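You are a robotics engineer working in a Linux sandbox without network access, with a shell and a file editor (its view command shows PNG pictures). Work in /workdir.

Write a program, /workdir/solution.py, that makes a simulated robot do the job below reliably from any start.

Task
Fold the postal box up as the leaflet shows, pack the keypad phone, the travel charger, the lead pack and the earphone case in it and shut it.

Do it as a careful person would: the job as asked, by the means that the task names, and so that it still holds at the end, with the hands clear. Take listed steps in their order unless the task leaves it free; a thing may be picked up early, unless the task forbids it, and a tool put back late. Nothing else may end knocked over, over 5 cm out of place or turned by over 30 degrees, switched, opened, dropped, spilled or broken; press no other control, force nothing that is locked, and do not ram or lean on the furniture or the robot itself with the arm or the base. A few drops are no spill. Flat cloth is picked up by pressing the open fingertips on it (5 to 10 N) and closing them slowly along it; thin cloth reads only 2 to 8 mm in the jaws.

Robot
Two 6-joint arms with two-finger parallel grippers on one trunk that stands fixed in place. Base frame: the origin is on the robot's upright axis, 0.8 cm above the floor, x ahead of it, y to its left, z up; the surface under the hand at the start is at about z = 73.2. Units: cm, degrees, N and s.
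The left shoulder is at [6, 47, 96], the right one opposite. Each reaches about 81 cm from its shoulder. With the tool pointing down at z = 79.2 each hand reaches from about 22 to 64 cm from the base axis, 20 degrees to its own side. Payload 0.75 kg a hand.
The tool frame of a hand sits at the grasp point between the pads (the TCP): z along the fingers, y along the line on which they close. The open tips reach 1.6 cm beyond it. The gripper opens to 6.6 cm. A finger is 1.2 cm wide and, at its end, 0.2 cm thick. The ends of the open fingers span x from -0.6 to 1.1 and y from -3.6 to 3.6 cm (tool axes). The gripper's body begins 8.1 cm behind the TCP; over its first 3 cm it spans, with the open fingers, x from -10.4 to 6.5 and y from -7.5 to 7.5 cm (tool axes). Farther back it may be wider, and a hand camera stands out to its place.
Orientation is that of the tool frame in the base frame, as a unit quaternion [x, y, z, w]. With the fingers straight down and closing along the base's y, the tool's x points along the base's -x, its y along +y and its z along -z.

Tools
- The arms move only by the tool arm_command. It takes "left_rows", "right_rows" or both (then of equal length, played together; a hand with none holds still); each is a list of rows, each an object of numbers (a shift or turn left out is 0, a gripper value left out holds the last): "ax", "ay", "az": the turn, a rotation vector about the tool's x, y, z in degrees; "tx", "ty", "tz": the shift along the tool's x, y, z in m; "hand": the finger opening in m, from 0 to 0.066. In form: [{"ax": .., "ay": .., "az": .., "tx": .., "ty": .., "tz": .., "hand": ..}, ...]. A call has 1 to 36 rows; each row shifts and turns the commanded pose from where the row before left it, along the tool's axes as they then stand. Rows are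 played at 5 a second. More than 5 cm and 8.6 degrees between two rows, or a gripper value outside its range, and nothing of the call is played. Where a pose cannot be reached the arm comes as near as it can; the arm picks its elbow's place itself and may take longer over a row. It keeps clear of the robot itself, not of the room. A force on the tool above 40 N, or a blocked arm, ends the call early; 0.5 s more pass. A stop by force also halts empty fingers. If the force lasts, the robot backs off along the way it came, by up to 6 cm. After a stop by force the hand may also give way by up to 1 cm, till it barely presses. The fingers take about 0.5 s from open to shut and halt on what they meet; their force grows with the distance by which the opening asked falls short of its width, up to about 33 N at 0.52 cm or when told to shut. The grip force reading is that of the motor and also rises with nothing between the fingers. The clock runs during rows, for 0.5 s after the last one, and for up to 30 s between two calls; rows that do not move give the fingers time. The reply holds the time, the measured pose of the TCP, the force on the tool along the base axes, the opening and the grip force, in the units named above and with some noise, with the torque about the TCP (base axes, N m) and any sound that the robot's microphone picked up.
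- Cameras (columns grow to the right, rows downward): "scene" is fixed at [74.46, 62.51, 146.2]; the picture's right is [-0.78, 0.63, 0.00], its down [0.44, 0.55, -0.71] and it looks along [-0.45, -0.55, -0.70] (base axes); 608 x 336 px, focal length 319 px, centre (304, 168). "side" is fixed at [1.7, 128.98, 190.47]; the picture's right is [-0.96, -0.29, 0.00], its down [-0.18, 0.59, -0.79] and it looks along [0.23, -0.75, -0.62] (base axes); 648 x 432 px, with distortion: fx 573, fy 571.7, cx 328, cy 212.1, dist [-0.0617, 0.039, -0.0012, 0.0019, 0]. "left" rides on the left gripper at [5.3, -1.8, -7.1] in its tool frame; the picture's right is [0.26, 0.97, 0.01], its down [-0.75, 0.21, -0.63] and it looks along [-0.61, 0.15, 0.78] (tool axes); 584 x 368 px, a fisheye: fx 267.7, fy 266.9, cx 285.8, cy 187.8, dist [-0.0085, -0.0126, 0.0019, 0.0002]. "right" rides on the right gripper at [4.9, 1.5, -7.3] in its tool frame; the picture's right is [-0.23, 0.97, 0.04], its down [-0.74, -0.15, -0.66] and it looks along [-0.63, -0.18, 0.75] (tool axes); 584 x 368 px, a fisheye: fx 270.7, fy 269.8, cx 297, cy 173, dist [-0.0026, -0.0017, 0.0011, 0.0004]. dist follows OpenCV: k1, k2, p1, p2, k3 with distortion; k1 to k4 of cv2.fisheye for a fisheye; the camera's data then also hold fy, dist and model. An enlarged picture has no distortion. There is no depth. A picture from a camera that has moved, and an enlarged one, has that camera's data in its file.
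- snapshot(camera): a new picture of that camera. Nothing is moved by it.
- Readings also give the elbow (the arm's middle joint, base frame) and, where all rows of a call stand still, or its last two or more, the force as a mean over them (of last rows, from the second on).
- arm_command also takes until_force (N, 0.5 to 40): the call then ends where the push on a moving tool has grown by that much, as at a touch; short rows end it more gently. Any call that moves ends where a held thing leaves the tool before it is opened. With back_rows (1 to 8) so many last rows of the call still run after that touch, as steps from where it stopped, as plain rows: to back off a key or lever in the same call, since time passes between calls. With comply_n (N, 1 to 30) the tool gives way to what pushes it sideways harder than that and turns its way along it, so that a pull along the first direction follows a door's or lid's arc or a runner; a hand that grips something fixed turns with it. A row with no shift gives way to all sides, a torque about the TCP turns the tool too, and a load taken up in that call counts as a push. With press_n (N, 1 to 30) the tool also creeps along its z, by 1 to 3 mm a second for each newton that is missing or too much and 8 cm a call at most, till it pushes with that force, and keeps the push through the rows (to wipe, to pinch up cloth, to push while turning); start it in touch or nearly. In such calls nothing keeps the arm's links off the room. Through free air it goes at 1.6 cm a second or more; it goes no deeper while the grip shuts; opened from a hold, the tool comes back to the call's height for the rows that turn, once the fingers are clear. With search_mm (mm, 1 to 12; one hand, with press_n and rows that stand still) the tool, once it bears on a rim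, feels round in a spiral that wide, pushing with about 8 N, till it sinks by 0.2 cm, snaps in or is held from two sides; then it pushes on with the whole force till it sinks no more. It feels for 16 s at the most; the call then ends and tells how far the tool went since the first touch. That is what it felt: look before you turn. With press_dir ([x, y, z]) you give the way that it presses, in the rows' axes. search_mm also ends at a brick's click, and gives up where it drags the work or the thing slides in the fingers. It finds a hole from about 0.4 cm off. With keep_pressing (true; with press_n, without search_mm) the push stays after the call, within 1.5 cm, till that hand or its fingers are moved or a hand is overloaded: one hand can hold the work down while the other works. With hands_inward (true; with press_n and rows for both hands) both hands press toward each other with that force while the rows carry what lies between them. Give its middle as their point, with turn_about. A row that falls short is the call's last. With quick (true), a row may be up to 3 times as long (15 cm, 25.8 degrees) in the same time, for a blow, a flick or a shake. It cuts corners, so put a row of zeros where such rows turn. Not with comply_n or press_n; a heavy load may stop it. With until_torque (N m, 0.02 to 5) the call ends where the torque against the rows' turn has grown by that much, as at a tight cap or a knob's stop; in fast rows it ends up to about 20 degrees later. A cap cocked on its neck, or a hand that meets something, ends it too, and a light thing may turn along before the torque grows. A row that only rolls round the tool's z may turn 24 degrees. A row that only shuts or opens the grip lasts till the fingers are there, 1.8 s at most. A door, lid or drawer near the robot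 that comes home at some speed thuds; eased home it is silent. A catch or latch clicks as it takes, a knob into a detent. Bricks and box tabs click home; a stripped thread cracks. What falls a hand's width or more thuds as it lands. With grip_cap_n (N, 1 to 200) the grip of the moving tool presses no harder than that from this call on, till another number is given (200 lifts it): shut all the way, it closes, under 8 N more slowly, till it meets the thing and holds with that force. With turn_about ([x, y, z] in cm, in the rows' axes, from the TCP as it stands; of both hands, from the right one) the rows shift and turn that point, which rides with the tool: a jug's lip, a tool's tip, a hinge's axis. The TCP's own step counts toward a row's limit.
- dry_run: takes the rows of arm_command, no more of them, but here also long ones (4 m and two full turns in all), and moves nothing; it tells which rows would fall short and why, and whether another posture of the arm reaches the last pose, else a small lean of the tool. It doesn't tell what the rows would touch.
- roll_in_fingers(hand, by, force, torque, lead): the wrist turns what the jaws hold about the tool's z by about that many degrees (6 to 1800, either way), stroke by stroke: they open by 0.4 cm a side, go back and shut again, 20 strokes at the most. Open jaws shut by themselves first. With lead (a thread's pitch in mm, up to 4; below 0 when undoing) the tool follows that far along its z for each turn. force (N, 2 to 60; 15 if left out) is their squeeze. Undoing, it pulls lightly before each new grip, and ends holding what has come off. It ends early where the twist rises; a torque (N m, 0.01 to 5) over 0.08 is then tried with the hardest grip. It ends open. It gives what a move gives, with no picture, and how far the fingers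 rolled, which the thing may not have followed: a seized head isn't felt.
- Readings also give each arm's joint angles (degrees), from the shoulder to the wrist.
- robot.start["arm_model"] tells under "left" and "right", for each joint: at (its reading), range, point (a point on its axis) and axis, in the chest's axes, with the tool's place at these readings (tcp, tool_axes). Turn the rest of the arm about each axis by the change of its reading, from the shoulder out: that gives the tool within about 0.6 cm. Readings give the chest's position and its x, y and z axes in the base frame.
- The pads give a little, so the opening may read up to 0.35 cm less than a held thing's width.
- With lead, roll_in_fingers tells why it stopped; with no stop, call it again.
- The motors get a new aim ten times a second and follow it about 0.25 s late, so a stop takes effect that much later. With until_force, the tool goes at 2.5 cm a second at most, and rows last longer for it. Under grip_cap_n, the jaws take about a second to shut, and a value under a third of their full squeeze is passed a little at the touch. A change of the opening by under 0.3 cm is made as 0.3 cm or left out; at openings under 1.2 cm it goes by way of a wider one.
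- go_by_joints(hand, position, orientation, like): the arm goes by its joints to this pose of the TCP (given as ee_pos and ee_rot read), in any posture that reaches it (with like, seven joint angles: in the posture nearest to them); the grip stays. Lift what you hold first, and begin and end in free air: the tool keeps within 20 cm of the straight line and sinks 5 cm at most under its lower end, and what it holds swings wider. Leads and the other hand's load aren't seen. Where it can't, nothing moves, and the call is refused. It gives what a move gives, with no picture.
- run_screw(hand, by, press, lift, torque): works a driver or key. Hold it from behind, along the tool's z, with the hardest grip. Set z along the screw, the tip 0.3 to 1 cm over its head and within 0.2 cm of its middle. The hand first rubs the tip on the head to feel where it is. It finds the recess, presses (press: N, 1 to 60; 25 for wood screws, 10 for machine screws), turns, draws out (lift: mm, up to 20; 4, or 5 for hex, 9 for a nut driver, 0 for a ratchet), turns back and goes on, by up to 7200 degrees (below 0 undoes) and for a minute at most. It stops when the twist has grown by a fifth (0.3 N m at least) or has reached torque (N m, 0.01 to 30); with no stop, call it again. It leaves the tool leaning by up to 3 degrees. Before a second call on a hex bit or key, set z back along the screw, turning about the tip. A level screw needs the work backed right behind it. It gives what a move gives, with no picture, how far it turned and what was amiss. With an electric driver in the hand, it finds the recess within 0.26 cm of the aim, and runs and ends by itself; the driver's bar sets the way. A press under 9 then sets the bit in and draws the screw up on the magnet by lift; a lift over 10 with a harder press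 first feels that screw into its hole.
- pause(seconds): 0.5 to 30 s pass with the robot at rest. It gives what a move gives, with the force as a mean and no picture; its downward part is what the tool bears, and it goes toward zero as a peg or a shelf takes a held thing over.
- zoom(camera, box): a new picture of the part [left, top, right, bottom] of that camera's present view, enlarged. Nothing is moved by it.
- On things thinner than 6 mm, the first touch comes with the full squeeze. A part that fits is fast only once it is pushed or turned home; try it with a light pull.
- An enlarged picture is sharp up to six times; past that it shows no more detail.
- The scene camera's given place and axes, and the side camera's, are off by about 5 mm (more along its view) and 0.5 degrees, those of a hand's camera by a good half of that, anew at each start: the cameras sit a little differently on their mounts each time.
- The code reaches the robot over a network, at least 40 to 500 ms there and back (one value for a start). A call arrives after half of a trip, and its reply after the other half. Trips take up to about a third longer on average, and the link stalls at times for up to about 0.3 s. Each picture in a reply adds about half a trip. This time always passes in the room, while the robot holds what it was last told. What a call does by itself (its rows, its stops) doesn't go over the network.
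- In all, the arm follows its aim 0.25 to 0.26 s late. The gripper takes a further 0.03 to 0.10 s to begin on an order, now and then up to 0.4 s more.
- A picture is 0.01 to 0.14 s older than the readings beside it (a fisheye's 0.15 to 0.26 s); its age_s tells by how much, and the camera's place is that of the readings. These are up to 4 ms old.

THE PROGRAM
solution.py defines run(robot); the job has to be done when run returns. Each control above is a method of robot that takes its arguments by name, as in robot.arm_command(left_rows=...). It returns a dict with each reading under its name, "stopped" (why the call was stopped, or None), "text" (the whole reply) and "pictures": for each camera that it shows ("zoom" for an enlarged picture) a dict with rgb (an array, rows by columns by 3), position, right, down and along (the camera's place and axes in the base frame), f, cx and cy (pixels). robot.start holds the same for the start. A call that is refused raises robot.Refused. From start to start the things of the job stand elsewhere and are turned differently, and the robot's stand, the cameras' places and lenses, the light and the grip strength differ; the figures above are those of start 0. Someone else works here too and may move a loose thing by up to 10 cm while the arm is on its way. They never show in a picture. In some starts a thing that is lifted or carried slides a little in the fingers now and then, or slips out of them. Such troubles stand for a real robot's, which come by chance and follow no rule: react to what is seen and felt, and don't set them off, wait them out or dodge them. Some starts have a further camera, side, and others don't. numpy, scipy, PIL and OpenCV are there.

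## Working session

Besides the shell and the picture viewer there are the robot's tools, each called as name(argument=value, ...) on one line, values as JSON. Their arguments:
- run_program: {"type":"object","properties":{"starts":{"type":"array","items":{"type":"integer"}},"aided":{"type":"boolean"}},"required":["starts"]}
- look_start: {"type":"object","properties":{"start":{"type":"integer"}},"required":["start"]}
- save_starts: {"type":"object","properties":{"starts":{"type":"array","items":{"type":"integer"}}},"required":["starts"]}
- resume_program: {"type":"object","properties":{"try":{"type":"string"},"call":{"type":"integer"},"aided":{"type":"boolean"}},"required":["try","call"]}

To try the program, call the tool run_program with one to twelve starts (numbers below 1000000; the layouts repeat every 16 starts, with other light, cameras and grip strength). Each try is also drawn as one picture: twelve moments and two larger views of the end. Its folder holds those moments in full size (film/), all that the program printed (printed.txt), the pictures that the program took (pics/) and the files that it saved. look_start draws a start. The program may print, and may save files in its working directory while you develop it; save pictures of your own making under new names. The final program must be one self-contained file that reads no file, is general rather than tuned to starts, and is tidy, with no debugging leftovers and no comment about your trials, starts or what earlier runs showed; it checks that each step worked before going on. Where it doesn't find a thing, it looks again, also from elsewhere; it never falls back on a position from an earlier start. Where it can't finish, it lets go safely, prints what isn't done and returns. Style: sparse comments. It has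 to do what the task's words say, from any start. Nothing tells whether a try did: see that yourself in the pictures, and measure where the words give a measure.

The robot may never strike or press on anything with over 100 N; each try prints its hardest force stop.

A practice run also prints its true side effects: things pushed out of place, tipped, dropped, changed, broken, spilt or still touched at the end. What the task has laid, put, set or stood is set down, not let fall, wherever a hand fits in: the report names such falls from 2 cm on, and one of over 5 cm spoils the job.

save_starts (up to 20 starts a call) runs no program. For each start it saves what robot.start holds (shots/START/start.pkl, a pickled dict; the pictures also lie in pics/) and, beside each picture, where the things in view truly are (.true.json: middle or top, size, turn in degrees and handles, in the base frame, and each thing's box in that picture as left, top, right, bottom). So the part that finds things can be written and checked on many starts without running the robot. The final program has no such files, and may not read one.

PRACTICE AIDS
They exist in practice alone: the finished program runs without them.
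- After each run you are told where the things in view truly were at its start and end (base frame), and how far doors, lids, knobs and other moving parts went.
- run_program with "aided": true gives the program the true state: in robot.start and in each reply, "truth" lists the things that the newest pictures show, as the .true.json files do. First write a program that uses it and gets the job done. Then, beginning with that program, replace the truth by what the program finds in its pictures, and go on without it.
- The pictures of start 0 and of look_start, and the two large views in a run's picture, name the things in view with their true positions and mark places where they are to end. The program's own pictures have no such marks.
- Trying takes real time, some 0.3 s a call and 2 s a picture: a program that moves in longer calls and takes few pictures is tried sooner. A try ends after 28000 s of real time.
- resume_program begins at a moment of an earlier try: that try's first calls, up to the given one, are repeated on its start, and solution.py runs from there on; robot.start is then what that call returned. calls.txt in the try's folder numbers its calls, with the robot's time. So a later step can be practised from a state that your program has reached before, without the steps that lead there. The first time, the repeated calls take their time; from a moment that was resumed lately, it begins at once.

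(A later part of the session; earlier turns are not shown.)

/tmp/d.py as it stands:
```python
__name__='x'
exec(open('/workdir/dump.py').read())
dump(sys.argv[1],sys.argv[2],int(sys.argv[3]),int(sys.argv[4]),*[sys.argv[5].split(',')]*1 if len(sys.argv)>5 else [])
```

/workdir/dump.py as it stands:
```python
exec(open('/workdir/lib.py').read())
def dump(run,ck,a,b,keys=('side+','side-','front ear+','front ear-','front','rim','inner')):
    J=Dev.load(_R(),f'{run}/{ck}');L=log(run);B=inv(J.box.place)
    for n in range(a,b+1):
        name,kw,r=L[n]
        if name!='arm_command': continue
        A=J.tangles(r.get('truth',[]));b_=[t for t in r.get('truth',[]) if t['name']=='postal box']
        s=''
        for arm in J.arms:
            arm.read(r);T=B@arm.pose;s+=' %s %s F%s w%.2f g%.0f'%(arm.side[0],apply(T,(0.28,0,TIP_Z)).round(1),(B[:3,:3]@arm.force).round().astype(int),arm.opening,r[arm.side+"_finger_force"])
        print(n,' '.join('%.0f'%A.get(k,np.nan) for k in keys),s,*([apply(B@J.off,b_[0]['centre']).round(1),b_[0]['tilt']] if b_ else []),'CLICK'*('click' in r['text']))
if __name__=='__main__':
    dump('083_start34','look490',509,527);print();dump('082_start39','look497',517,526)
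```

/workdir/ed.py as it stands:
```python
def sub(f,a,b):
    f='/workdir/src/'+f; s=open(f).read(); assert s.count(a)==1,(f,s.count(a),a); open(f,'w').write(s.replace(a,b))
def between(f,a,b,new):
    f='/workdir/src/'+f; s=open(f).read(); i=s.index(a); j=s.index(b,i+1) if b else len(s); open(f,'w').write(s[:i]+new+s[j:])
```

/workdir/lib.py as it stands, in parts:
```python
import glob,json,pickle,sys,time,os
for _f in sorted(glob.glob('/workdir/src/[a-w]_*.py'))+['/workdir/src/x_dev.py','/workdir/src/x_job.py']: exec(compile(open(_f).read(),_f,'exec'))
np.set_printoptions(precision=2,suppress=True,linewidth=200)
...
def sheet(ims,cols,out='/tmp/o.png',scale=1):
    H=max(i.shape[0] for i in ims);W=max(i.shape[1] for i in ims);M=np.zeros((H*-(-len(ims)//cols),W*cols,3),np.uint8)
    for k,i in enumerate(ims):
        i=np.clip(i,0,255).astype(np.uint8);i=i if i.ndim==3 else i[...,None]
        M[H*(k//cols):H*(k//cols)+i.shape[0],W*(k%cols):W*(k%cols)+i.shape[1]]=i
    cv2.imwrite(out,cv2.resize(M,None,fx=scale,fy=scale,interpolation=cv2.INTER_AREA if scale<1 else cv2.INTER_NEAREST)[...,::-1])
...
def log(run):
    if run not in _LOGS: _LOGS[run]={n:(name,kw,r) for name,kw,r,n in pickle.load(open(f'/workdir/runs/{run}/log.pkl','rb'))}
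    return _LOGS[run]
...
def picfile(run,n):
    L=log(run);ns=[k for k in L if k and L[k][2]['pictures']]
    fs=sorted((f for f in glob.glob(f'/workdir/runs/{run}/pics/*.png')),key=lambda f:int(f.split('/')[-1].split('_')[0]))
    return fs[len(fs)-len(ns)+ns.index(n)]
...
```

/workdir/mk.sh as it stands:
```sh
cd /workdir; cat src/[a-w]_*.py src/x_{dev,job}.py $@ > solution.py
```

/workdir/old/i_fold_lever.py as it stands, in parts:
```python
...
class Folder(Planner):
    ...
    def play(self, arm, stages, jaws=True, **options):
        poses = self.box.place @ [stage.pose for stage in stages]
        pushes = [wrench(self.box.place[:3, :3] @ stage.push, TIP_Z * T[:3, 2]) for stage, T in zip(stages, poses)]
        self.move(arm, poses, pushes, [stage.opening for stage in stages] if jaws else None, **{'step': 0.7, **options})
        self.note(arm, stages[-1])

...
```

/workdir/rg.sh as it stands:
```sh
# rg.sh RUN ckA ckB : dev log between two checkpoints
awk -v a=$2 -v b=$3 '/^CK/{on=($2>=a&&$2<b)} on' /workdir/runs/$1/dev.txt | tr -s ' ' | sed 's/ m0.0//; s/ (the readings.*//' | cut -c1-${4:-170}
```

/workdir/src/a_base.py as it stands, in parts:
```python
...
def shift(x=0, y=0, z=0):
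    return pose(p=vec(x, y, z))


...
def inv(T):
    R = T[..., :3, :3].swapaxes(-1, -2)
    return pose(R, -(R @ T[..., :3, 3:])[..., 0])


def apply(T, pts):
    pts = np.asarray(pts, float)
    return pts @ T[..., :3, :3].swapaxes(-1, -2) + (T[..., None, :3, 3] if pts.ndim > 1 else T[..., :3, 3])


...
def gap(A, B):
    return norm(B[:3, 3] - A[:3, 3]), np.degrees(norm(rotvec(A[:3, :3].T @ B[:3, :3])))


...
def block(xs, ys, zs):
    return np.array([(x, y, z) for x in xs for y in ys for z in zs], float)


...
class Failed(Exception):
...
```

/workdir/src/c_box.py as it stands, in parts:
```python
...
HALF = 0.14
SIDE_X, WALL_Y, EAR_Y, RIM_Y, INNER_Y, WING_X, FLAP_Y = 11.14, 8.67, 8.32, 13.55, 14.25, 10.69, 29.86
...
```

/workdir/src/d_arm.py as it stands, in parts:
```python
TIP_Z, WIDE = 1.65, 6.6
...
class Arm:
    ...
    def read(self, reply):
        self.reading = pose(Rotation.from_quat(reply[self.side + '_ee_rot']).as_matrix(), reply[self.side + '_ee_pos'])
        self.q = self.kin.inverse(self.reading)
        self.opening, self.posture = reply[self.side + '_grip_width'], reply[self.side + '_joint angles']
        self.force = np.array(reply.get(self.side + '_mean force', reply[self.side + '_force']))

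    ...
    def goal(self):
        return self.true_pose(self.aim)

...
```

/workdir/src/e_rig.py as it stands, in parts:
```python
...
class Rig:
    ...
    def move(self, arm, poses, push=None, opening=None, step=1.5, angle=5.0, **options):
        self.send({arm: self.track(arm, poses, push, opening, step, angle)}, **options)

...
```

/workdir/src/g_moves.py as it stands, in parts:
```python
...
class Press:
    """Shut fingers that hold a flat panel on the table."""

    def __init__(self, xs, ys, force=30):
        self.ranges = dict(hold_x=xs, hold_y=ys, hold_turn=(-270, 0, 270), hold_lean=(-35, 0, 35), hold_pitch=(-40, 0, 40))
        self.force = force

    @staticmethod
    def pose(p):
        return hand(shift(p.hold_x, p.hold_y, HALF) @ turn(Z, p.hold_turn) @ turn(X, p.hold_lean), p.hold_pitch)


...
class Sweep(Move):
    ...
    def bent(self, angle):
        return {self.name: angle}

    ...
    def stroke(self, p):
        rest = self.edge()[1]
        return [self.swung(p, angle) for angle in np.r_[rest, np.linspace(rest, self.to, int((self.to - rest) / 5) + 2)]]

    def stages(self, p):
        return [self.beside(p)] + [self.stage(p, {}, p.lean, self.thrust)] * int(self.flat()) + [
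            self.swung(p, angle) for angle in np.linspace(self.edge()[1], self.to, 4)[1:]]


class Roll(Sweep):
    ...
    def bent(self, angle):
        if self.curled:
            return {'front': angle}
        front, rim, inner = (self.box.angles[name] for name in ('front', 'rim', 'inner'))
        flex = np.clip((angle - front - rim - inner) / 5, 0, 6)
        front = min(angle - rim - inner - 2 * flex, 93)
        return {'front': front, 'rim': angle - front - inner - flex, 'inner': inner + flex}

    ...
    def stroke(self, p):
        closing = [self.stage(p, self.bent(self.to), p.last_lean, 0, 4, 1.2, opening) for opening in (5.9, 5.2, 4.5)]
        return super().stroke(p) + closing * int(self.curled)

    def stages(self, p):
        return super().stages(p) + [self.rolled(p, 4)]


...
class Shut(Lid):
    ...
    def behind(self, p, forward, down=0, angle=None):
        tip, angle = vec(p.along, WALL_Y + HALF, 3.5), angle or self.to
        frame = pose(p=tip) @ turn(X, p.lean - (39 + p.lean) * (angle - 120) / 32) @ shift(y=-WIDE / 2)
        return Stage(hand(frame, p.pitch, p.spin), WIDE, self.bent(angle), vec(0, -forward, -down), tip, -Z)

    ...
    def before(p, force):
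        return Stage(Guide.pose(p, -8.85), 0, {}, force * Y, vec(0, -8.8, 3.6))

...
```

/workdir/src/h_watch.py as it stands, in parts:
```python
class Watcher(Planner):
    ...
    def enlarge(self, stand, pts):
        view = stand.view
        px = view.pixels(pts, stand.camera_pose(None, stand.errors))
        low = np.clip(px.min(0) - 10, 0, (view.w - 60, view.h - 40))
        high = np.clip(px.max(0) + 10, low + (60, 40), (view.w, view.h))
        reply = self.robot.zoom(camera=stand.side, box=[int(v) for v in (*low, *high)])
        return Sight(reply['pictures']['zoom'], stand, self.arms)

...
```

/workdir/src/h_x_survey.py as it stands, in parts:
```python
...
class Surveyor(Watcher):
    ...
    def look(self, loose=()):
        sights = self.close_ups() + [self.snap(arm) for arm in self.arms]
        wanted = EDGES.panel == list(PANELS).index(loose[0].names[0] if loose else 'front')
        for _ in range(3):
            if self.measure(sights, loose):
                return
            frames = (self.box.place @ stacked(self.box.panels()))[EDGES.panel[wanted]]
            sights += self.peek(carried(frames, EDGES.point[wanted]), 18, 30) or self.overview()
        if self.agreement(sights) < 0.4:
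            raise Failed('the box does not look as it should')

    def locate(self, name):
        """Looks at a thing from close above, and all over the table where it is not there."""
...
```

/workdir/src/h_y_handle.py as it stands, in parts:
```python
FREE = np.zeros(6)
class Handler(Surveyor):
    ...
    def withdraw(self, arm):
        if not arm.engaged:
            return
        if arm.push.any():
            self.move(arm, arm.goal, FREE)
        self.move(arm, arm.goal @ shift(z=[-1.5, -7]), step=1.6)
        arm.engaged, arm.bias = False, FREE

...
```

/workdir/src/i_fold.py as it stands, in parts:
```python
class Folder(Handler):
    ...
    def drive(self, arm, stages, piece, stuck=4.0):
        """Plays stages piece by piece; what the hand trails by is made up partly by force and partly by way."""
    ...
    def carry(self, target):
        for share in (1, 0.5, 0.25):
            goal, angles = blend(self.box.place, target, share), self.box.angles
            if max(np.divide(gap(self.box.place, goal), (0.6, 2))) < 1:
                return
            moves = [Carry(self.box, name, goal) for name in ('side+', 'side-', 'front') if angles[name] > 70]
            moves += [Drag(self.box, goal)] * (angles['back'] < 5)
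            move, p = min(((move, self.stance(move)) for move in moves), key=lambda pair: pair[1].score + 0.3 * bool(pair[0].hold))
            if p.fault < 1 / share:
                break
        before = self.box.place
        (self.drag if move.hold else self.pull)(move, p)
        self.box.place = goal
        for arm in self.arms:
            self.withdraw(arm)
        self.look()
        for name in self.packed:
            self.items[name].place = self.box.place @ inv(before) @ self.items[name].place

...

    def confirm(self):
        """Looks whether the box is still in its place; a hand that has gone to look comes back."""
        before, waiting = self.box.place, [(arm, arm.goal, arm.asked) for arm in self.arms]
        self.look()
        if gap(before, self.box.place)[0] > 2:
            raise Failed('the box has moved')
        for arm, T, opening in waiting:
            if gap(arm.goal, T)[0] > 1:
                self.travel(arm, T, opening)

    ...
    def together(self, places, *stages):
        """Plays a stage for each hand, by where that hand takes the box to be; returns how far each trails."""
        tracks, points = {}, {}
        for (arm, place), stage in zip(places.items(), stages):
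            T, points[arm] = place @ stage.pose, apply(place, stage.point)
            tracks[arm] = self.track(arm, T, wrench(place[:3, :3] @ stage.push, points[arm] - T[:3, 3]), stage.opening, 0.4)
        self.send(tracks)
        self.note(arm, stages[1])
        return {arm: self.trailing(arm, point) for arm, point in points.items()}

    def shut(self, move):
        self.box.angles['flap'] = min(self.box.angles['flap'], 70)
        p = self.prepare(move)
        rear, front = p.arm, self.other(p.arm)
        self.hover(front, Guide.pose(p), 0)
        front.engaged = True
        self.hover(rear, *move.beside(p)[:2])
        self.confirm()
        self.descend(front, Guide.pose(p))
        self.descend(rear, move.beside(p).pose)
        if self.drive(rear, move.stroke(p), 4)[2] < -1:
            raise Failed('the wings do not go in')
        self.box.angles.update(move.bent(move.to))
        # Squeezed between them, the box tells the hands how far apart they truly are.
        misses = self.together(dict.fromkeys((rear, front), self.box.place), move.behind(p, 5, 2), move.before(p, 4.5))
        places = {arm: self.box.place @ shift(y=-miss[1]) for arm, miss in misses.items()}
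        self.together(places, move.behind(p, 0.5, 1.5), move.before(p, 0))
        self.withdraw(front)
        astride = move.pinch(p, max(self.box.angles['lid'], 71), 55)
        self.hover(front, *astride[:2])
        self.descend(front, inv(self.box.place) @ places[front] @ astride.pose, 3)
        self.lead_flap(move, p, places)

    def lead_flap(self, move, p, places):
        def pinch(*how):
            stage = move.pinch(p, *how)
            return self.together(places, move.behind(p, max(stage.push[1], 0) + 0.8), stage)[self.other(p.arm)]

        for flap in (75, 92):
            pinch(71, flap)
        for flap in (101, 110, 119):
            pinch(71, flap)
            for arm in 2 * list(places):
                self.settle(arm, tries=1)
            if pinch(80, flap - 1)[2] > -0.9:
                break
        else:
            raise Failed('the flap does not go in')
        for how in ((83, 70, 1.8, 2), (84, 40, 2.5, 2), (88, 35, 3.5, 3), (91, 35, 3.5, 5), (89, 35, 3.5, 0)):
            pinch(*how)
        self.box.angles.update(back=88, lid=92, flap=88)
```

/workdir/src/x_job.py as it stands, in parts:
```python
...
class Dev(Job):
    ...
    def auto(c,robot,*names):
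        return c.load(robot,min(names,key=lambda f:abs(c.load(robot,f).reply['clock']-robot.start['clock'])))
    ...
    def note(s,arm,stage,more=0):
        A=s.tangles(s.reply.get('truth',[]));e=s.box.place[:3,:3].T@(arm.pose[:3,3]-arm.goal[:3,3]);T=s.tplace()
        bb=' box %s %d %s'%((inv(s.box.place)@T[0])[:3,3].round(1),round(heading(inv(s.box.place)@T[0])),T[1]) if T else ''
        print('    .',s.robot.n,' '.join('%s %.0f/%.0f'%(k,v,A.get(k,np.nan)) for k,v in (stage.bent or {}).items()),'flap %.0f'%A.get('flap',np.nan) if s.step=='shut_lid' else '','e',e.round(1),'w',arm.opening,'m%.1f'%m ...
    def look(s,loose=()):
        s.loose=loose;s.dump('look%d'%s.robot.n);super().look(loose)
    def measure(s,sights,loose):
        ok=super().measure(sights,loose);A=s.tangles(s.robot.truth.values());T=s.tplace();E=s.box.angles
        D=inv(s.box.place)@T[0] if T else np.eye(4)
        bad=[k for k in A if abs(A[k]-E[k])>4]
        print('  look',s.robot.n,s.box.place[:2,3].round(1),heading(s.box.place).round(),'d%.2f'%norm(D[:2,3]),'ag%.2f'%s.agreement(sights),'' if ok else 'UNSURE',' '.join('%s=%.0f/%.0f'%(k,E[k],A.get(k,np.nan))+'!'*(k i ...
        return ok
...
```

```bash
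cd /workdir && f() { bash rg.sh $1 $2 $3 150 | sed 's/flap [0-9]* e /e /'; }; f 089_start114 919 920; f 089_start118 914 1008; f 089_start111 1064 1065
```

```text
CK 919 Shut back 152 t=1558
 plan along=0.0 pitch=-0.0 lean=-62.0 spin=180.0 hpitch=0.1 hspin=180.0 fault=0.0 score=0.0 right
 look 925 [39.3 -4.4] -170.0 d0.15 ag0.90 
 . 934 back 45/47 lid 11/10 e [-0.1 -0.2 0.1] w 6.6 box [-0.1 -0.1 0. ] 0 0 
 . 935 back 64/62 lid 11/13 e [ 0.2 0.1 -0.1] w 6.6 m-0.3 box [-0.1 -0.1 0. ] 0 0 
 . 936 back 83/80 lid 11/16 e [ 0.2 -0.1 0. ] w 6.6 m-0.1 box [-0.1 -0.1 0. ] 0 0 
 . 937 back 90/90 lid 23/21 flap nan e [ 0.2 0.1 -0.1] w 6.6 m-0.2 box [-0.1 -0.2 0. ] 0 0 
 . 938 back 90/91 lid 43/45 e [ 0.5 -0.4 -0.2] w 6.6 m-0.2 box [-0.1 -0.4 0. ] -1 0 
 . 939 back 90/91 lid 62/61 e [ 0.4 -0.3 -0.2] w 6.6 m-0.6 box [-0.1 -0.4 0. ] -1 0 
 . 940 e [-0.1 -0.2 0.1] w 0.0 box [-0.1 -0.4 0. ] -1 0 
 . 941 e [-0.1 -0.1 0.1] w 0.0 box [-0. -0.3 0. ] -1 0 
 . 949 back 90/86 lid 71/77 flap 75/14 e [-0.6 -0.8 -0.1] w 5.33 box [-0.5 -0. 0. ] -1 0 
 . 950 back 90/86 lid 71/77 flap 92/21 e [-0.9 -1. -0. ] w 4.75 box [-0.7 0.3 0. ] -1 0 
 . 951 back 90/86 lid 71/77 flap 101/22 e [-1. -0.9 0.3] w 4.27 box [-1. 0.7 0. ] -1 0 
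 . 956 back 90/87 lid 80/87 flap 100/23 e [-0.9 -0.6 -0.3] w 4.44 box [-0.9 0.8 0.3] 0 2 
 . 958 back 90/87 lid 83/90 flap 70/-15 flap -15 e [-0.3 -0.8 -0.9] w 4.37 box [-0.6 0.8 0. ] 1 0 
 . 959 back 90/87 lid 84/90 flap 40/-19 flap -19 e [ 0.3 -0.4 -0.8] w 5.59 box [-0.2 0. 0. ] 1 0 
 . 960 back 90/87 lid 88/92 flap 35/-9 flap -9 e [ 0.6 0.2 -0.3] w 6.6 box [ 0.1 -0.3 0. ] 1 0 
 . 961 back 90/87 lid 91/91 flap 35/-2 flap -2 e [0.5 0.2 0.4] w 6.6 box [ 0.1 -0.3 0. ] 1 0 
 . 962 back 90/87 lid 89/90 flap 35/-3 flap -3 e [0.5 0.2 0.2] w 6.6 box [ 0.1 -0.3 0. ] 1 0 
 look 968 [38.2 -2.4] -170.0 d0.10 ag0.46 UNSURE back=91/84! lid=59/68! flap=88/12!
 look 971 [38.1 -2.4] -170.0 d0.09 ag0.58 back=85/nan lid=67/68 flap=88/12!
CK 914 Shut back 152 t=1469
 plan along=-0.0 pitch=0.2 lean=-62.0 spin=180.0 hpitch=4.7 hspin=180.0 fault=0.0 score=0.0 right
 look 920 [42.4 -7.1] 179.0 d0.10 ag0.87 rim=84/79! inner=95/100! wing+=92/88!
 . 929 back 46/47 lid 10/9 e [-0.1 -0.1 -0. ] w 6.58 box [ 0.1 -0.1 0. ] -1 0 
 . 930 back 65/63 lid 10/13 e [-0. 0. -0.3] w 6.58 m-0.2 box [ 0.1 -0.1 0. ] -1 0 
 . 931 back 84/81 lid 10/16 e [ 0. -0. -0.2] w 6.58 m-0.0 box [ 0.1 -0.1 0. ] -1 0 
 . 932 back 90/90 lid 24/21 flap nan e [-0.1 0.1 -0.3] w 6.58 m-0.1 box [ 0.1 -0.4 0. ] -1 0 
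 . 933 back 90/90 lid 43/46 e [ 0.2 -0.2 -0.2] w 6.6 m-0.3 box [ 0.2 -0.3 0. ] -1 0 
 . 934 back 90/91 lid 62/62 e [ 0.1 -0.3 -0.2] w 6.6 m-0.8 box [ 0.1 -0.4 0. ] -1 0 
 . 935 e [ 0. -0.1 -0.1] w 0.0 box [ 0.1 -0.3 0. ] -1 0 
 . 936 e [ 0. -0. -0.1] w 0.0 box [ 0.1 -0.3 0. ] -1 0 
 . 943 back 90/57 lid 71/64 flap 75/152 e [ 0.6 0.3 -0.8] w 5.02 box [ 1. -5.7 0. ] 6 0 
 . 944 back 90/58 lid 71/63 flap 92/152 e [ 1.3 0.8 -1.2] w 4.5 box [ 1.4 -6. 0. ] 6 0 
 . 945 back 90/60 lid 71/61 flap 101/154 e [ 1.7 1.1 -1.1] w 4.16 box [ 1.7 -6.2 0. ] 8 0 
 . 950 back 90/66 lid 80/54 flap 100/103 e [ 1.2 0.7 -0.1] w 4.19 box [ 1.7 -6.2 0. ] 8 0 
 . 951 back 90/54 lid 83/58 flap 70/133 e [-0.1 -0.4 -0.1] w 4.19 box [ 1.5 -6.4 0. ] 7 0 
 . 952 back 90/56 lid 84/52 flap 40/nan flap nan e [-0.5 -0.6 -0.2] w 5.49 box [ 1.5 -6.4 0. ] 7 0 
 . 953 back 90/62 lid 88/42 flap 35/nan flap nan e [ 0.1 -0.6 -1.1] w 6.5 box [ 1.5 -6.4 0. ] 7 0 
 . 954 back 90/62 lid 91/42 flap 35/nan flap nan e [ 0.1 -0.5 -0.9] w 6.45 box [ 1.5 -6.4 0. ] 7 0 
 . 955 back 90/62 lid 89/41 flap 35/nan flap nan e [-0.2 -0.6 -0.7] w 6.5 box [ 1.5 -6.5 0. ] 7 0 
 look 961 [41. -0.7] -173.0 d0.09 ag0.91 back=48/48 lid=34/34 rim=84/79! inner=95/100! wing+=92/88!
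CK 961 Shut back 152 t=1540
 plan along=-0.0 pitch=0.0 lean=-62.0 spin=180.0 hpitch=-0.1 hspin=180.0 fault=0.0 score=0.0 right
 look 968 [41. -0.7] -173.0 d0.08 ag0.79 rim=84/79! inner=95/100! flap=70/88! wing+=92/88!
 . 977 back 58/59 lid 34/35 flap nan e [ 0.1 -0.2 0. ] w 4.37 box [ 0. -0.1 0. ] 0 0 
 . 978 back 78/74 lid 34/43 flap nan e [ 0. -0.1 -0. ] w 4.39 m-0.3 box [ 0. -0.1 0. ] 0 0 
 . 979 back 90/90 lid 42/47 e [ 0.6 -0.6 -0.4] w 6.6 m-0.5 box [ 0.1 -0.6 0. ] -1 0 
 . 980 back 90/90 lid 62/63 e [ 0.4 -0.5 -0.3] w 6.6 m-1.3 box [ 0.1 -0.6 0. ] -1 0 
 . 981 e [-0. -0.4 -0.4] w 0.0 box [ 0. -0.6 0. ] 0 0 
 . 982 e [-0.2 -0.3 -0.4] w 0.0 box [-0.1 -0.6 0. ] -1 0 
 . 989 back 90/90 lid 71/71 flap 75/87 e [-0.1 -0.1 -0.1] w 5.07 box [-0.1 -0.8 0. ] -1 0 
 . 990 back 90/90 lid 71/72 flap 92/104 e [-0.1 0.1 -0.2] w 4.29 box [-0.1 -0.9 0. ] 0 0 
 . 991 back 90/90 lid 71/69 flap 101/119 e [ 0.1 0.3 -0.1] w 4.11 box [-0. -1.2 0. ] -1 0 
 . 996 back 90/89 lid 80/79 flap 100/115 e [0.1 0.3 0.4] w 4.13 box [ 0.1 -1.2 0. ] -1 0 
 . 997 back 90/90 lid 83/82 flap 70/96 e [-0.3 -0.5 0.1] w 4.16 box [-0. -1.2 0. ] -1 0 
 . 998 back 90/90 lid 84/83 flap 40/95 e [-0.4 -0.4 0.1] w 5.46 box [-0. -1.2 0. ] -1 0 
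 . 999 back 90/90 lid 88/88 flap 35/92 e [-0.2 -0.4 -0.1] w 6.5 box [-0. -1.2 0. ] -1 0 
 . 1000 back 90/90 lid 91/92 flap 35/88 e [-0.2 -0.5 -0.2] w 6.47 box [-0. -1.2 0. ] -1 0 
 . 1001 back 90/88 lid 89/92 flap 35/88 e [-0.3 -0.4 -0.1] w 6.47 box [-0. -1.2 0. ] -1 0 
 look 1007 [40.9 0.4] -173.0 d0.11 ag0.82 back=82/81 lid=60/61 rim=84/79! inner=95/100!
CK 1007 Shut back 152 t=1601
 plan along=0.0 pitch=0.0 lean=-62.0 spin=180.0 hpitch=0.0 hspin=180.0 fault=0.0 score=0.0 right
 look 1014 [41. 0.4] -173.0 d0.14 ag0.42 UNSURE lid=60/53! rim=84/79! inner=95/100! back=82/53! flap=70/88! wing+=92/88!
 look 1016 [40.7 0.4] -173.0 d0.60 ag0.37 UNSURE rim=84/79! inner=95/100! flap=70/88! wing+=92/88! lid=60/53!
 look 1018 [40.7 0.5] -174.0 d0.47 ag0.39 UNSURE rim=84/79! inner=95/100! wing+=92/88! flap=70/88!
trying again: stopped in row 4 (right hand): the force on the tool passed its limit at 40 N
 look 1037 [42.2 2.5] -172.0 d0.12 ag0.85 back=52/52 lid=54/54 rim=84/79! inner=95/100! flap=70/88! wing+=92/86! wing-=90/85!
the lid does not stay shut
 look 1044 [42.2 2.4] -172.0 d0.16 ag0.86 back=52/52 lid=55/54 wing+=92/86! rim=84/79! inner=95/100! flap=70/88!
CK 1064 Shut back 152 t=1652
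 plan along=0.0 pitch=0.0 lean=-62.0 spin=180.0 hpitch=-0.1 hspin=180.0 fault=0.0 score=0.0 right
 look 1070 [42. -1.3] 175.0 d0.18 ag0.88 rim=84/80! inner=95/99!
 . 1078 back 46/45 lid 7/9 e [ 0. -0.2 -0.2] w 6.59 box [-0. -0.2 -0. ] 0 0 
 . 1079 back 65/62 lid 7/13 e [ 0. -0. -0.3] w 6.59 m-0.1 box [-0. -0.2 -0. ] 0 0 
 . 1080 back 85/80 lid 7/16 e [ 0.1 -0.1 -0.3] w 6.59 m-0.0 box [-0. -0.2 -0. ] 0 0 
 . 1081 back 90/90 lid 22/19 flap nan e [ 0.3 -0. -0.4] w 6.59 m-0.2 box [-0. -0.6 -0. ] 0 0 
 . 1082 back 90/90 lid 42/48 e [ 0.6 -0.5 -0.4] w 6.59 m-0.6 box [ 0.3 -0.6 -0. ] -2 0 
 . 1083 back 90/90 lid 62/64 e [ 0.6 -0.5 -0.3] w 6.59 m-1.7 box [ 0.3 -0.5 -0. ] -2 0 
 . 1084 e [-0.2 -0.3 0.1] w 0.0 box [ 0.2 -0.5 -0. ] -2 0 
 . 1085 e [-0.3 -0.1 0.1] w 0.0 box [ 0.1 -0.5 -0. ] -2 0 
 . 1092 back 90/59 lid 71/59 flap 75/151 e [ 0.2 -0. -0.4] w 5.0 box [-0.4 -6.5 -0. ] -1 0 
 . 1093 back 90/61 lid 71/56 flap 92/150 e [ 0.6 0.6 -0.5] w 4.48 box [-0. -6.8 -0. ] 0 0 
 . 1094 back 90/63 lid 71/52 flap 101/147 e [ 1. 1.1 -0.4] w 4.14 box [ 0.2 -7. -0. ] 0 0 
 . 1099 back 90/64 lid 80/44 flap 100/96 e [0.3 0.4 0.3] w 4.18 box [ 0.2 -7.2 -0. ] 0 0 
 . 1100 back 90/64 lid 83/39 flap 70/nan flap nan e [-0.4 -1.1 -0.5] w 4.18 box [ 0.2 -7.2 -0. ] 0 0 
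 . 1101 back 90/63 lid 84/39 flap 40/nan flap nan e [-0.5 -1.2 -0.5] w 5.48 box [ 0.2 -7.2 -0. ] 0 0 
 . 1102 back 90/63 lid 88/39 flap 35/nan flap nan e [-0.4 -1.2 -0.8] w 6.47 box [ 0.2 -7.2 -0. ] 0 0 
 . 1103 back 90/63 lid 91/38 flap 35/nan flap nan e [-0.3 -1.1 -0.8] w 6.47 box [ 0.2 -7.2 -0. ] 0 0 
 . 1104 back 90/62 lid 89/38 flap 35/nan flap nan e [-0.3 -1.1 -0.6] w 6.47 box [ 0.2 -7.2 -0. ] 0 0 
 look 1110 [42.4 5.6] 175.0 d0.26 ag0.91 back=50/48 lid=32/33 rim=84/80! inner=95/99!
```

```bash
cd /workdir && python3 /tmp/d.py 089_start118 914 934 943 back,lid,flap; echo; python3 /tmp/d.py 089_start111 1064 1084 1092 back,lid,flap; echo; python3 /tmp/d.py 089_start114 919 940 949 back,lid,flap; echo; python3 /tmp/d.py 089_start110 962 983 992 back,lid,flap; echo;  python3 /tmp/d.py 089_start118 961 1000 1004 back,lid,flap
```

```text
934 91 62 63  l [ 0.1 -9.1  3.6] F[ 1 -5  3] w0.00 g21 r [0.  5.9 5.4] F[ 1 11 -4] w6.60 g0 [ 0.1 -0.4  0. ] 0 
935 91 62 63  l [ 0.  -9.   3.6] F[ 11 -20   7] w0.00 g22 r [-0.   5.9  5.4] F[-4  8 -3] w6.60 g1 [ 0.1 -0.3  0. ] 0 
936 91 64 63  l [ 0.  -9.1  3.6] F[ 3 -3  6] w0.00 g21 r [-0.   6.   5.3] F[4 2 3] w6.60 g0 [ 0.1 -0.3  0. ] 0 
937 84 52 63  l [  0.7 -13.3   8.7] F[-8  7 -6] w0.00 g21 r [0.1 5.9 5.3] F[5 3 3] w6.60 g1 [ 0.7 -3.6  0. ] 0 
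938 90 29 118  l [-0.1 -8.5 14.7] F[ 12 -20  -4] w5.56 g0 r [-0.1  6.   5.9] F[ 8  9 12] w6.60 g0 [ 0.5 -3.7  0. ] 0 
939 70 58 125  l [-0.9 -7.9 12.5] F[-1 -4 14] w5.46 g0 r [-0.8  7.   5.3] F[ 2 10  7] w6.47 g0 [-0.3 -4.   0. ] 0 
940 69 58 126  l [-1.  -7.9 12.4] F[-6 -5 17] w5.43 g0 r [-0.8  7.   5.3] F[ 3 10  8] w6.47 g0 [-0.3 -4.   0. ] 0 
941 69 58 126  l [-1.  -7.8 12.4] F[  6 -20  15] w5.43 g0 r [-0.8  7.   5.3] F[ 2 10  7] w6.47 g0 [-0.3 -4.   0. ] 0 
942 57 64 148  l [-0.1 -6.7  8.5] F[  3 -13  11] w5.56 g0 r [-1.   7.3  5.2] F[2 9 5] w6.47 g0 [ 0.2 -5.   0. ] 0 
943 57 64 152  l [ 0.6 -6.   7.8] F[-11   8   4] w5.02 g0 r [-0.7  6.3  5.4] F[-4  3  0] w6.53 g0 [ 1.  -5.7  0. ] 0 

1084 91 64 64  l [-0.1 -9.1  3.7] F[  9 -17   5] w0.00 g26 r [0.6 5.8 5.3] F[-5  5  1] w6.59 g0 [ 0.2 -0.5 -0. ] 0 
1085 91 65 64  l [-0.2 -9.2  3.7] F[-5  4 -3] w0.00 g26 r [0.5 5.8 5.2] F[6 8 8] w6.59 g0 [ 0.1 -0.5 -0. ] 0 
1086 84 59 64  l [ -0.1 -13.6   9.1] F[-12   6  -5] w0.00 g26 r [0.5 5.5 5.3] F[5 4 6] w6.59 g0 [ 0.5 -3.3 -0. ] 0 
1087 81 30 122  l [ 0.2 -8.1 14.7] F[ 15 -13   0] w5.55 g0 r [-0.   5.7  5.3] F[1 4 4] w6.59 g0 [-0.6 -5.6 -0. ] 0 
1088 73 43 142  l [-0.4 -8.  11.4] F[-3 -2  7] w5.51 g0 r [-0.1  6.   5.1] F[1 6 5] w6.55 g0 [-0.8 -5.8 -0. ] 0 
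1089 73 43 144  l [-0.3 -7.8 11.3] F[-14   5   3] w5.51 g0 r [-0.1  6.   5.1] F[2 5 6] w6.59 g0 [-0.8 -5.8 -0. ] 0 
1090 73 42 144  l [-0.3 -7.8 11.4] F[-12   4   0] w5.55 g0 r [-0.1  6.   5.1] F[1 7 6] w6.59 g0 [-0.9 -5.8 -0. ] 0 
1091 70 45 153  l [-0.3 -7.   9.7] F[-2 -6 12] w5.55 g0 r [-0.1  6.2  5.1] F[ 3 10  8] w6.51 g0 [-0.9 -5.9 -0. ] 0 
1092 59 59 151  l [ 0.2 -6.4  8.2] F[-14   8   1] w5.00 g0 r [-0.  6.  5.] F[3 7 1] w6.59 g0 [-0.3 -6.6 -0. ] 0 

940 91 61 65  l [-0.2 -9.   3.7] F[  6 -21  11] w0.00 g22 r [0.4 5.9 5.4] F[ 1 10 -6] w6.60 g0 [-0.1 -0.4  0. ] 0 
941 91 62 65  l [-0.2 -9.1  3.7] F[-1  1 -4] w0.00 g22 r [0.3 6.  5.4] F[8 5 4] w6.60 g0 [-0.1 -0.3  0. ] 0 
942 85 56 65  l [ -0.  -13.2   9.3] F[-5  7 -6] w0.00 g22 r [0.4 5.7 5.5] F[6 4 3] w6.60 g0 [ 0.3 -2.8  0. ] 0 
943 87 49 38  l [ 0.2 -7.6 15.1] F[  6 -14   0] w5.59 g0 r [0.1 5.9 5.5] F[3 2 3] w6.60 g0 [ 0.1 -3.1  0. ] 0 
944 82 62 35  l [-0.1 -6.9 12.6] F[ 0 -3 15] w5.76 g4 r [0.1 5.9 5.5] F[4 4 4] w6.60 g0 [-0.1 -2.5  0. ] 0 
945 84 68 17  l [-0.2 -7.2 11.1] F[ 4 -7  0] w5.64 g3 r [0.1 5.9 5.5] F[-3 -1  0] w6.60 g0 [-0.1 -1.3  0. ] 0 
946 84 70 14  l [-0.1 -7.4 10.7] F[-8 12  2] w5.66 g4 r [0.1 5.9 5.5] F[4 2 0] w6.60 g0 [-0.  -1.2  0. ] 0 
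947 88 60 26  l [-0.  -7.1 12. ] F[-6 10 -4] w5.54 g0 r [0.1 5.9 5.5] F[4 3 1] w6.60 g0 [-0.  -1.2  0. ] 0 
948 85 73 12  l [-0.3 -6.9  9.8] F[-1 -4 10] w5.71 g4 r [-0.2  6.3  5.5] F[1 3 0] w6.60 g0 [-0.3 -0.3  0. ] 0 
949 86 77 14  l [-0.6 -7.1  8.4] F[-6  7  0] w5.33 g7 r [-0.5  6.6  5.5] F[ 0  6 -3] w6.60 g0 [-0.5 -0.   0. ] 0 

983 91 61 67  l [-0.2 -9.   3.8] F[-1 -5  2] w0.00 g18 r [0.5 6.  5.6] F[3 9 2] w6.60 g0 [-0.1 -0.3  0. ] 0 
984 91 61 67  l [-0.3 -8.9  3.8] F[ 15 -16   4] w0.00 g18 r [0.4 6.  5.5] F[-1  8  0] w6.60 g0 [-0.1 -0.2  0. ] 0 
985 91 62 67  l [-0.2 -9.1  3.5] F[ 2 -1  1] w0.00 g18 r [0.3 6.1 5.5] F[6 6 5] w6.60 g0 [-0.1 -0.1  0. ] 0 
986 90 62 67  l [  0.  -13.2   9. ] F[-13   4  -5] w0.00 g18 r [0.3 6.1 5.5] F[6 7 5] w6.60 g0 [-0.1 -0.1  0. ] 0 
987 90 62 67  l [ 0.2 -7.7 14.4] F[ 9 -6  0] w5.64 g0 r [0.3 6.1 5.5] F[7 7 5] w6.60 g0 [-0.1 -0.1  0. ] 0 
988 90 65 67  l [ 0.  -7.4 10.7] F[-3  1  4] w5.64 g0 r [0.3 6.2 5.3] F[4 7 3] w6.60 g0 [-0.1 -0.1  0. ] 0 
989 90 64 67  l [ 0.1 -7.  11.5] F[ 6 -4 -3] w5.64 g0 r [0.3 6.2 5.3] F[5 5 4] w6.60 g0 [-0.1 -0.1  0. ] 0 
990 90 64 67  l [ 0.  -6.9 11.3] F[-19  11  -2] w5.64 g0 r [0.3 6.2 5.3] F[6 5 4] w6.60 g0 [-0.1 -0.1  0. ] 0 
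991 90 71 67  l [-0.1 -6.7  8.9] F[-2  0  4] w5.64 g0 r [0.3 6.2 5.3] F[5 5 3] w6.60 g0 [-0.1 -0.1  0. ] 0 
992 90 75 67  l [ 0.2 -6.5  7.5] F[-16  10  -3] w5.13 g0 r [0.1 6.1 5.4] F[3 5 0] w6.60 g0 [-0.1 -0.1  0. ] 0 

1000 90 92 88  l [-0.1 -8.4  3.5] F[-6  7  2] w6.47 g0 r [0.1 6.2 5.1] F[-9 -5 -6] w6.60 g0 [ 0.  -1.2  0. ] 0 
1001 88 92 88  l [-0.2 -8.3  4.2] F[ 0 -1 -6] w6.47 g0 r [0.2 6.2 5.1] F[-7 -5 -7] w6.60 g0 [ 0.  -1.2  0. ] 0 
1002 84 69 88  l [ -0.4 -10.4  11. ] F[-7  8 -4] w6.47 g0 r [0.1 6.2 5.1] F[-6 -4 -6] w6.60 g0 [ 0.  -1.2  0. ] 0 
1003 84 69 88  l [ -0.4 -10.5  10.9] F[-4  4 -4] w6.47 g0 r [0.2 6.7 5. ] F[ 2  0 -4] w6.60 g0 [ 0.  -1.2  0. ] 0 
1004 81 61 88  l [ -0.4 -10.5  10.9] F[-5  4 -4] w6.47 g0 r [-0.2 11.  10.5] F[-10  -5  -5] w6.60 g0 [ 0.  -1.2  0. ] 0 
```

```bash
cd /workdir && cat > /tmp/r.py <<'E'
def main(robot):
    s=Dev.auto(robot,'089_start118/914')
    def wd(arm):
        if arm.engaged and arm.asked==0:
            s.enlarge(s.stands[0],apply(s.box.place,block((-5,5),(-16,-4),(0,14))))
            for i in range(7):
                s.move(arm,arm.goal@shift(z=-1))
                if i in (1,3): s.enlarge(s.stands[0],apply(s.box.place,block((-5,5),(-16,-4),(0,14))))
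            arm.engaged,arm.bias=False,FREE
        else: Dev.withdraw(s,arm)
    Dev.dump=lambda *a:0
    s.withdraw=wd;s.once()
E
bash mk.sh /tmp/r.py
```

```text
(no output)
```

resume_program(try="089_start118", call=914, aided=true)

```text
start 118: the program ran to its end; ended at 1558 s after 58 calls; force stops 0; side effects: none; picture: runs/090_start118/film.png
truly, at the start (base frame, cm): postal box middle [42.6, 4.8, 75.0], turned -170.0 degrees; keypad phone middle [28.9, 32.0, 75.7], turned 128.0 degrees; postal box inside top [42.6, 4.6, 75.1], turned -170.0 degrees; travel charger middle [50.0, 32.9, 75.8], turned 174.0 degrees; lead pack middle [46.4, -41.3, 75.8], turned -123.0 degrees; earphone case middle [38.7, -36.0, 75.8], turned -59.0 degrees; postal box right lid wing middle [33.9, -19.1, 75.0], turned to 0.0 degrees (shut 90.0, open 0.0); postal box lid middle [46.2, -16.6, 75.0], turned to 0.0 degrees (shut 90.0, open 0.0); postal box right back ear middle [31.0, -8.4, 75.0], turned to 0.0 degrees (shut 90.0, open 0.0); postal box lid flap middle [48.0, -26.6, 75.0], turned to 0.0 degrees (shut 90.0, open 0.0); postal box back wall middle [44.4, -6.2, 75.0], turned to -0.0 degrees (shut 90.0, open 0.0); postal box right front ear middle [27.2, 13.6, 75.0], turned to -0.0 degrees (shut 90.0, open 0.0); postal box right side middle [29.1, 2.5, 75.0], turned to 0.0 degrees (shut 90.0, open 0.0); postal box left lid wing middle [58.7, -14.8, 75.0], turned to 0.0 degrees (shut 90.0, open 0.0); postal box front wall middle [40.7, 15.7, 75.0], turned to -0.0 degrees (shut 90.0, open 0.0); postal box wall top middle [40.2, 18.5, 75.0], turned to -0.0 degrees (shut 90.0, open 0.0)
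truly, at the end (base frame, cm): postal box middle [41.3, -0.8, 75.0], turned -175.0 degrees; keypad phone middle [44.7, -4.6, 76.0], turned -84.0 degrees; postal box inside top [41.3, -1.0, 75.1], turned -175.0 degrees; travel charger middle [36.5, 1.7, 76.1], turned -85.0 degrees; lead pack middle [45.8, 2.1, 76.1], turned -85.0 degrees; earphone case middle [35.6, -5.3, 76.1], turned 5.0 degrees; postal box lid middle [42.5, -14.0, 86.7], turned to 32.9 degrees (shut 90.0, open 0.0); postal box wall top middle [40.6, 7.5, 79.9], turned to 79.2 degrees (shut 90.0, open 0.0); postal box lid flap middle [42.4, -13.2, 95.0], turned to 90.7 degrees (shut 90.0, open 0.0); postal box inner wall middle [40.6, 7.1, 77.6], turned to 99.9 degrees (shut 90.0, open 0.0); postal box front wall middle [40.6, 7.8, 77.4], turned to 89.5 degrees (shut 90.0, open 0.0); postal box back wall middle [42.2, -11.1, 76.8], turned to 48.2 degrees (shut 90.0, open 0.0); postal box right lid wing middle [31.6, -13.1, 87.3], turned to 87.6 degrees (shut 90.0, open 0.0); postal box left front ear middle [48.7, 8.2, 77.4], turned to 89.6 degrees (shut 90.0, open 0.0); postal box left lid wing middle [53.0, -11.2, 87.3], turned to 89.1 degrees (shut 90.0, open 0.0); postal box right front ear middle [32.4, 6.8, 77.5], turned to 89.6 degrees (shut 90.0, open 0.0)
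truly, parts that move: postal box right lid wing turns from 90 (shut) to 0 (open) degrees: 0 at the start, 0 to 167.7 on the way, 87.6 at the end; postal box lid turns from 90 (shut) to 0 (open) degrees: 0 at the start, -0.3 to 62.6 on the way, 32.9 at the end; postal box right back ear turns from 90 (shut) to 0 (open) degrees: 0 at the start, -78.1 to 169.8 on the way, 87.5 at the end; postal box lid flap turns from 90 (shut) to 0 (open) degrees: 0 at the start, 0 to 158.3 on the way, 90.7 at the end; postal box back wall turns from 90 (shut) to 0 (open) degrees: -0 at the start, -0.8 to 90.7 on the way, 48.2 at the end; postal box right front ear turns from 90 (shut) to 0 (open) degrees: -0 at the start, -78.1 to 170.7 on the way, 89.6 at the end; postal box right side turns from 90 (shut) to 0 (open) degrees: 0 at the start, 0 to 160.9 on the way, 88.9 at the end; postal box left lid wing turns from 90 (shut) to 0 (open) degrees: 0 at the start, 0 to 170.1 on the way, 89.1 at the end
```

```bash
cd /workdir && cp runs/089_start118/914.ck runs/090_start118/ && python3 /tmp/d.py 090_start118 914 933 946 back,lid,flap,front; ls runs/090_start118/pics | grep png | tr '\n' ' '; python3 - <<'E'
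exec(open('/workdir/lib.py').read())
L=log('090_start118');ns=[n for n in L if L[n][0]=='zoom' and 935<n<946];print(ns)
sheet([cv2.imread(picfile('090_start118',n))[...,::-1] for n in ns],3)
E
```

```text
933 90 46 63 90  l [ 0.1 -9.1  3.5] F[ 1 -6  4] w0.00 g21 r [-0.   6.4  6. ] F[ 0  8 -4] w6.60 g0 [ 0.1 -0.4  0. ] 0 
934 91 61 63 90  l [ 0.  -9.2  3.5] F[ 0 -6  3] w0.00 g21 r [-0.1  5.8  5.5] F[ 1 11 -2] w6.60 g0 [ 0.1 -0.4  0. ] 0 
935 91 61 63 90  l [-0.1 -9.1  3.5] F[ 10 -19   6] w0.00 g22 r [-0.2  5.8  5.5] F[-3  8 -2] w6.60 g0 [-0.  -0.4  0. ] 0 
936 91 63 63 90  l [-0.1 -9.1  3.5] F[ 3 -3  3] w0.00 g21 r [-0.2  5.9  5.4] F[6 5 4] w6.60 g0 [-0.  -0.3  0. ] 0 
938 90 62 63 90  l [ 0.1 -9.5  3.5] F[-10   9  -8] w0.00 g21 r [-0.   5.8  5.4] F[6 4 5] w6.60 g0 [ 0.2 -0.8  0. ] 0 
939 90 61 63 90  l [  0.2 -10.1   4.2] F[-9  9 -9] w0.00 g22 r [-0.   5.8  5.4] F[6 4 4] w6.60 g0 [ 0.4 -1.5  0.3] 2 
941 90 60 63 90  l [  0.3 -10.7   5.1] F[-9  9 -9] w0.00 g22 r [0.  5.8 5.4] F[6 4 5] w6.60 g1 [ 0.5 -2.3  0.7] 5 
942 90 57 63 90  l [  0.5 -11.4   5.8] F[-8  9 -8] w0.00 g21 r [0.  5.8 5.4] F[6 4 4] w6.60 g0 [ 0.6 -3.2  1.1] 7 
944 87 50 63 90  l [  0.3 -12.    7. ] F[-8  6 -6] w0.00 g21 r [0.1 5.8 5.4] F[6 3 5] w6.60 g0 [ 0.7 -3.2  0. ] 0 
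945 87 50 63 90  l [  0.5 -12.5   7.9] F[-9  7 -6] w0.00 g21 r [0.1 5.8 5.4] F[5 4 4] w6.60 g0 [ 0.7 -3.2  0. ] 0 
946 87 50 63 90  l [  0.7 -13.2   8.7] F[-8  7 -4] w0.00 g22 r [0.1 5.8 5.4] F[4 4 5] w6.60 g0 [ 0.7 -3.2  0. ] 0 
1000_zoom.png 1003_zoom.png 1029_zoom.png 1030_left.png 1031_right.png 1033_scene.png 974_right.png 978_zoom.png 979_left.png 980_right.png 997_zoom.png [937, 940, 943]
```

View /tmp/o.png

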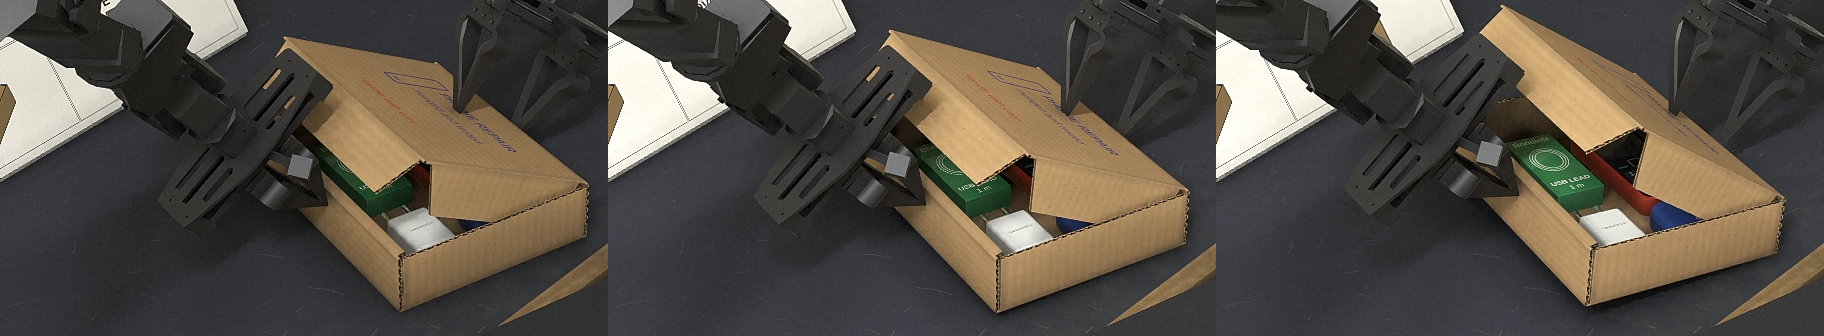

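```bash
cd /workdir && python3 - <<'E'
exec(open('/workdir/ed.py').read())
between('i_fold.py',"        if self.drive(rear, move.stroke(p), 4)[2] < -1:","        astride =",'''        miss = self.drive(rear, move.stroke(p), 4)
        if miss[2] < -1:
            raise Failed('the wings do not go in')
        self.box.angles.update(move.bent(move.to))
        # The box has slid against the front hand, so each hand knows by touch where it is.
        touched = apply(inv(self.box.place) @ front.pose, TIP_Z * Z)[1] + WALL_Y + HALF
        places = {rear: self.box.place @ shift(y=-miss[1]), front: self.box.place @ shift(y=touched)}
        self.together({rear: places[rear]}, move.behind(p, 0.5, 1.5))
        self.withdraw(front)
        self.confirm(1.5)
''')
sub('i_fold.py',"self.note(arm, stages[1])","self.note(arm, stages[-1])")
sub('i_fold.py',"(101, 110, 119)","(105, 113, 121)")
sub('i_fold.py',"def confirm(self):","def confirm(self, within=2.0):")
sub('i_fold.py',"""        self.look()
        if gap(before, self.box.place)[0] > 2:
""","""        if not self.look() or gap(before, self.box.place)[0] > within:
""")
sub('h_x_survey.py',"""            if self.measure(sights, loose):
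                return
""","""            if self.measure(sights, loose):
                return True
""")
sub('h_x_survey.py',"""            raise Failed('the box does not look as it should')
""","""            raise Failed('the box does not look as it should')
        return False
""")
between('g_moves.py',"    @staticmethod\n    def before(","    def pinch(","")
sub('x_job.py',"super().look(loose)","return super().look(loose)")
E
bash rg.sh 089_start116 105 340 190 | grep -v "^ \. "
```

```text
CK 105 Sweep side+ 171 t=191
 place [31.3 -5.7] 155.0 -> [37.8 -6.2] -171.0 fault 4.7
 item 110 lead pack calls 2 err [0.1 0.1] -1 [0.3 0.3] box [-28.6 20.5] tilt 0
 transfer 110 lead pack [ 48.4 -36.4] -> [ 55.2 -50.5] dx=6.8 dy=-14.0 yaw=1.2 along=0.0 pitch=-0.5 spin=180.0 flip=180.0 fault=0.0 score=0.0 right
 look 149 [31.4 -5.7] 155.0 d0.12 ag0.72 
 look 157 [38.1 -6.1] 177.0 d0.02 ag0.92 
 place [38.1 -6.1] 177.0 -> [36.6 -2.1] -169.0 fault 5.2
 look 167 [38.1 -6.1] 177.0 d0.02 ag0.92 front ear-=-43/-31!
 look 180 [37.8 -5. ] -179.0 d0.03 ag0.90 front ear-=-43/-32!
 place [37.8 -5. ] -179.0 -> [ 38.9 -11.9] -172.0 fault 4.3
 item 185 travel charger calls 2 err [-0.1 -0. ] -1 [-0. -0.2] box [-7.1 41.2] tilt 0
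 transfer 185 travel charger [ 45.4 -46.1] -> [ 43.6 -54.1] dx=-1.8 dy=-8.0 yaw=0.8 along=0.0 pitch=0.3 spin=180.0 flip=0.0 fault=0.0 score=0.0 right
 look 221 [37.9 -5.1] -179.0 d0.06 ag0.95 
 look 229 [38.6 -7.8] -178.0 d0.05 ag0.95 
trying again: the hands find no room
 look 232 [38.6 -7.8] -178.0 d0.05 ag0.95 side+=-0/0 front ear+=-0/nan back ear+=-1/nan
CK 232 Sweep side+ 173 t=440
 place [38.6 -7.8] -178.0 -> [34.3 3.8] -119.0 fault 3.0
 look 252 [38.6 -7.9] -177.0 d0.07 ag0.91 front ear-=-43/-32!
 look 260 [38.4 -4.9] -169.0 d0.16 ag0.89 
 place [38.4 -4.9] -169.0 -> [36.3 1.5] -103.0 fault 2.9
 look 270 [38.3 -4.8] -169.0 d0.23 ag0.86 front ear-=-43/-32!
 look 283 [37.2 -3. ] -156.0 d0.12 ag0.88 front ear-=-43/-32!
 place [37.2 -3. ] -156.0 -> [32.7 2.3] -106.0 fault 2.9
 look 291 [37.2 -3. ] -156.0 d0.11 ag0.86 front ear-=-43/-32!
 look 304 [35.5 -1.6] -146.0 d0.13 ag0.89 front ear-=-43/-32!
 plan along=-2.9 pitch=-34.8 lean=-28.9 last_lean=-8.3 spin=180.0 hx=0.9 hy=-3.1 hturn=-76.5 hlean=-0.8 hpitch=1.9 fault=3.2 score=3.9 right
 look 316 [35.5 -1.6] -146.0 d0.15 ag0.90 front ear-=-43/-32!
 look 326 [35.4 -1.5] -146.0 d0.14 ag0.87 side+=10/10 front ear+=0/0 back ear+=0/0 front ear-=-43/-32!
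trying again: stopped in row 4 (right hand): the force on the tool passed its limit at 40 N
 look 339 [36.2 -0.9] -146.0 d0.21 ag0.87 side+=17/17 front ear+=-2/1 back ear+=-0/0 front ear-=-43/-32!
CK 339 Sweep side+ 175 t=644
 place [36.2 -0.9] -146.0 -> [33.8 1.1] -123.0 fault 2.7
 look 348 [36.2 -0.9] -146.0 d0.19 ag0.90 front ear-=-43/-32!
 look 360 [35. -0.2] -144.0 d0.10 ag0.86 front ear-=-43/-32!
 place [35. -0.2] -144.0 -> [34.9 0.9] -112.0 fault 2.7
 plan along=-2.3 pitch=-33.4 lean=-32.2 last_lean=-8.3 spin=180.0 hx=-0.1 hy=-0.2 hturn=88.3 hlean=0.4 hpitch=-28.5 fault=2.7 score=2.8 right
 look 372 [34.9 0. ] -144.0 d0.12 ag0.88 front ear-=-43/-32!
trying again: stopped in row 3 (right hand): the force on the tool passed its limit at 40 N
 look 385 [35.6 0.6] -144.0 d0.12 ag0.88 side+=19/18 front ear+=-2/0 back ear+=-1/0 front ear-=-43/-32!
```

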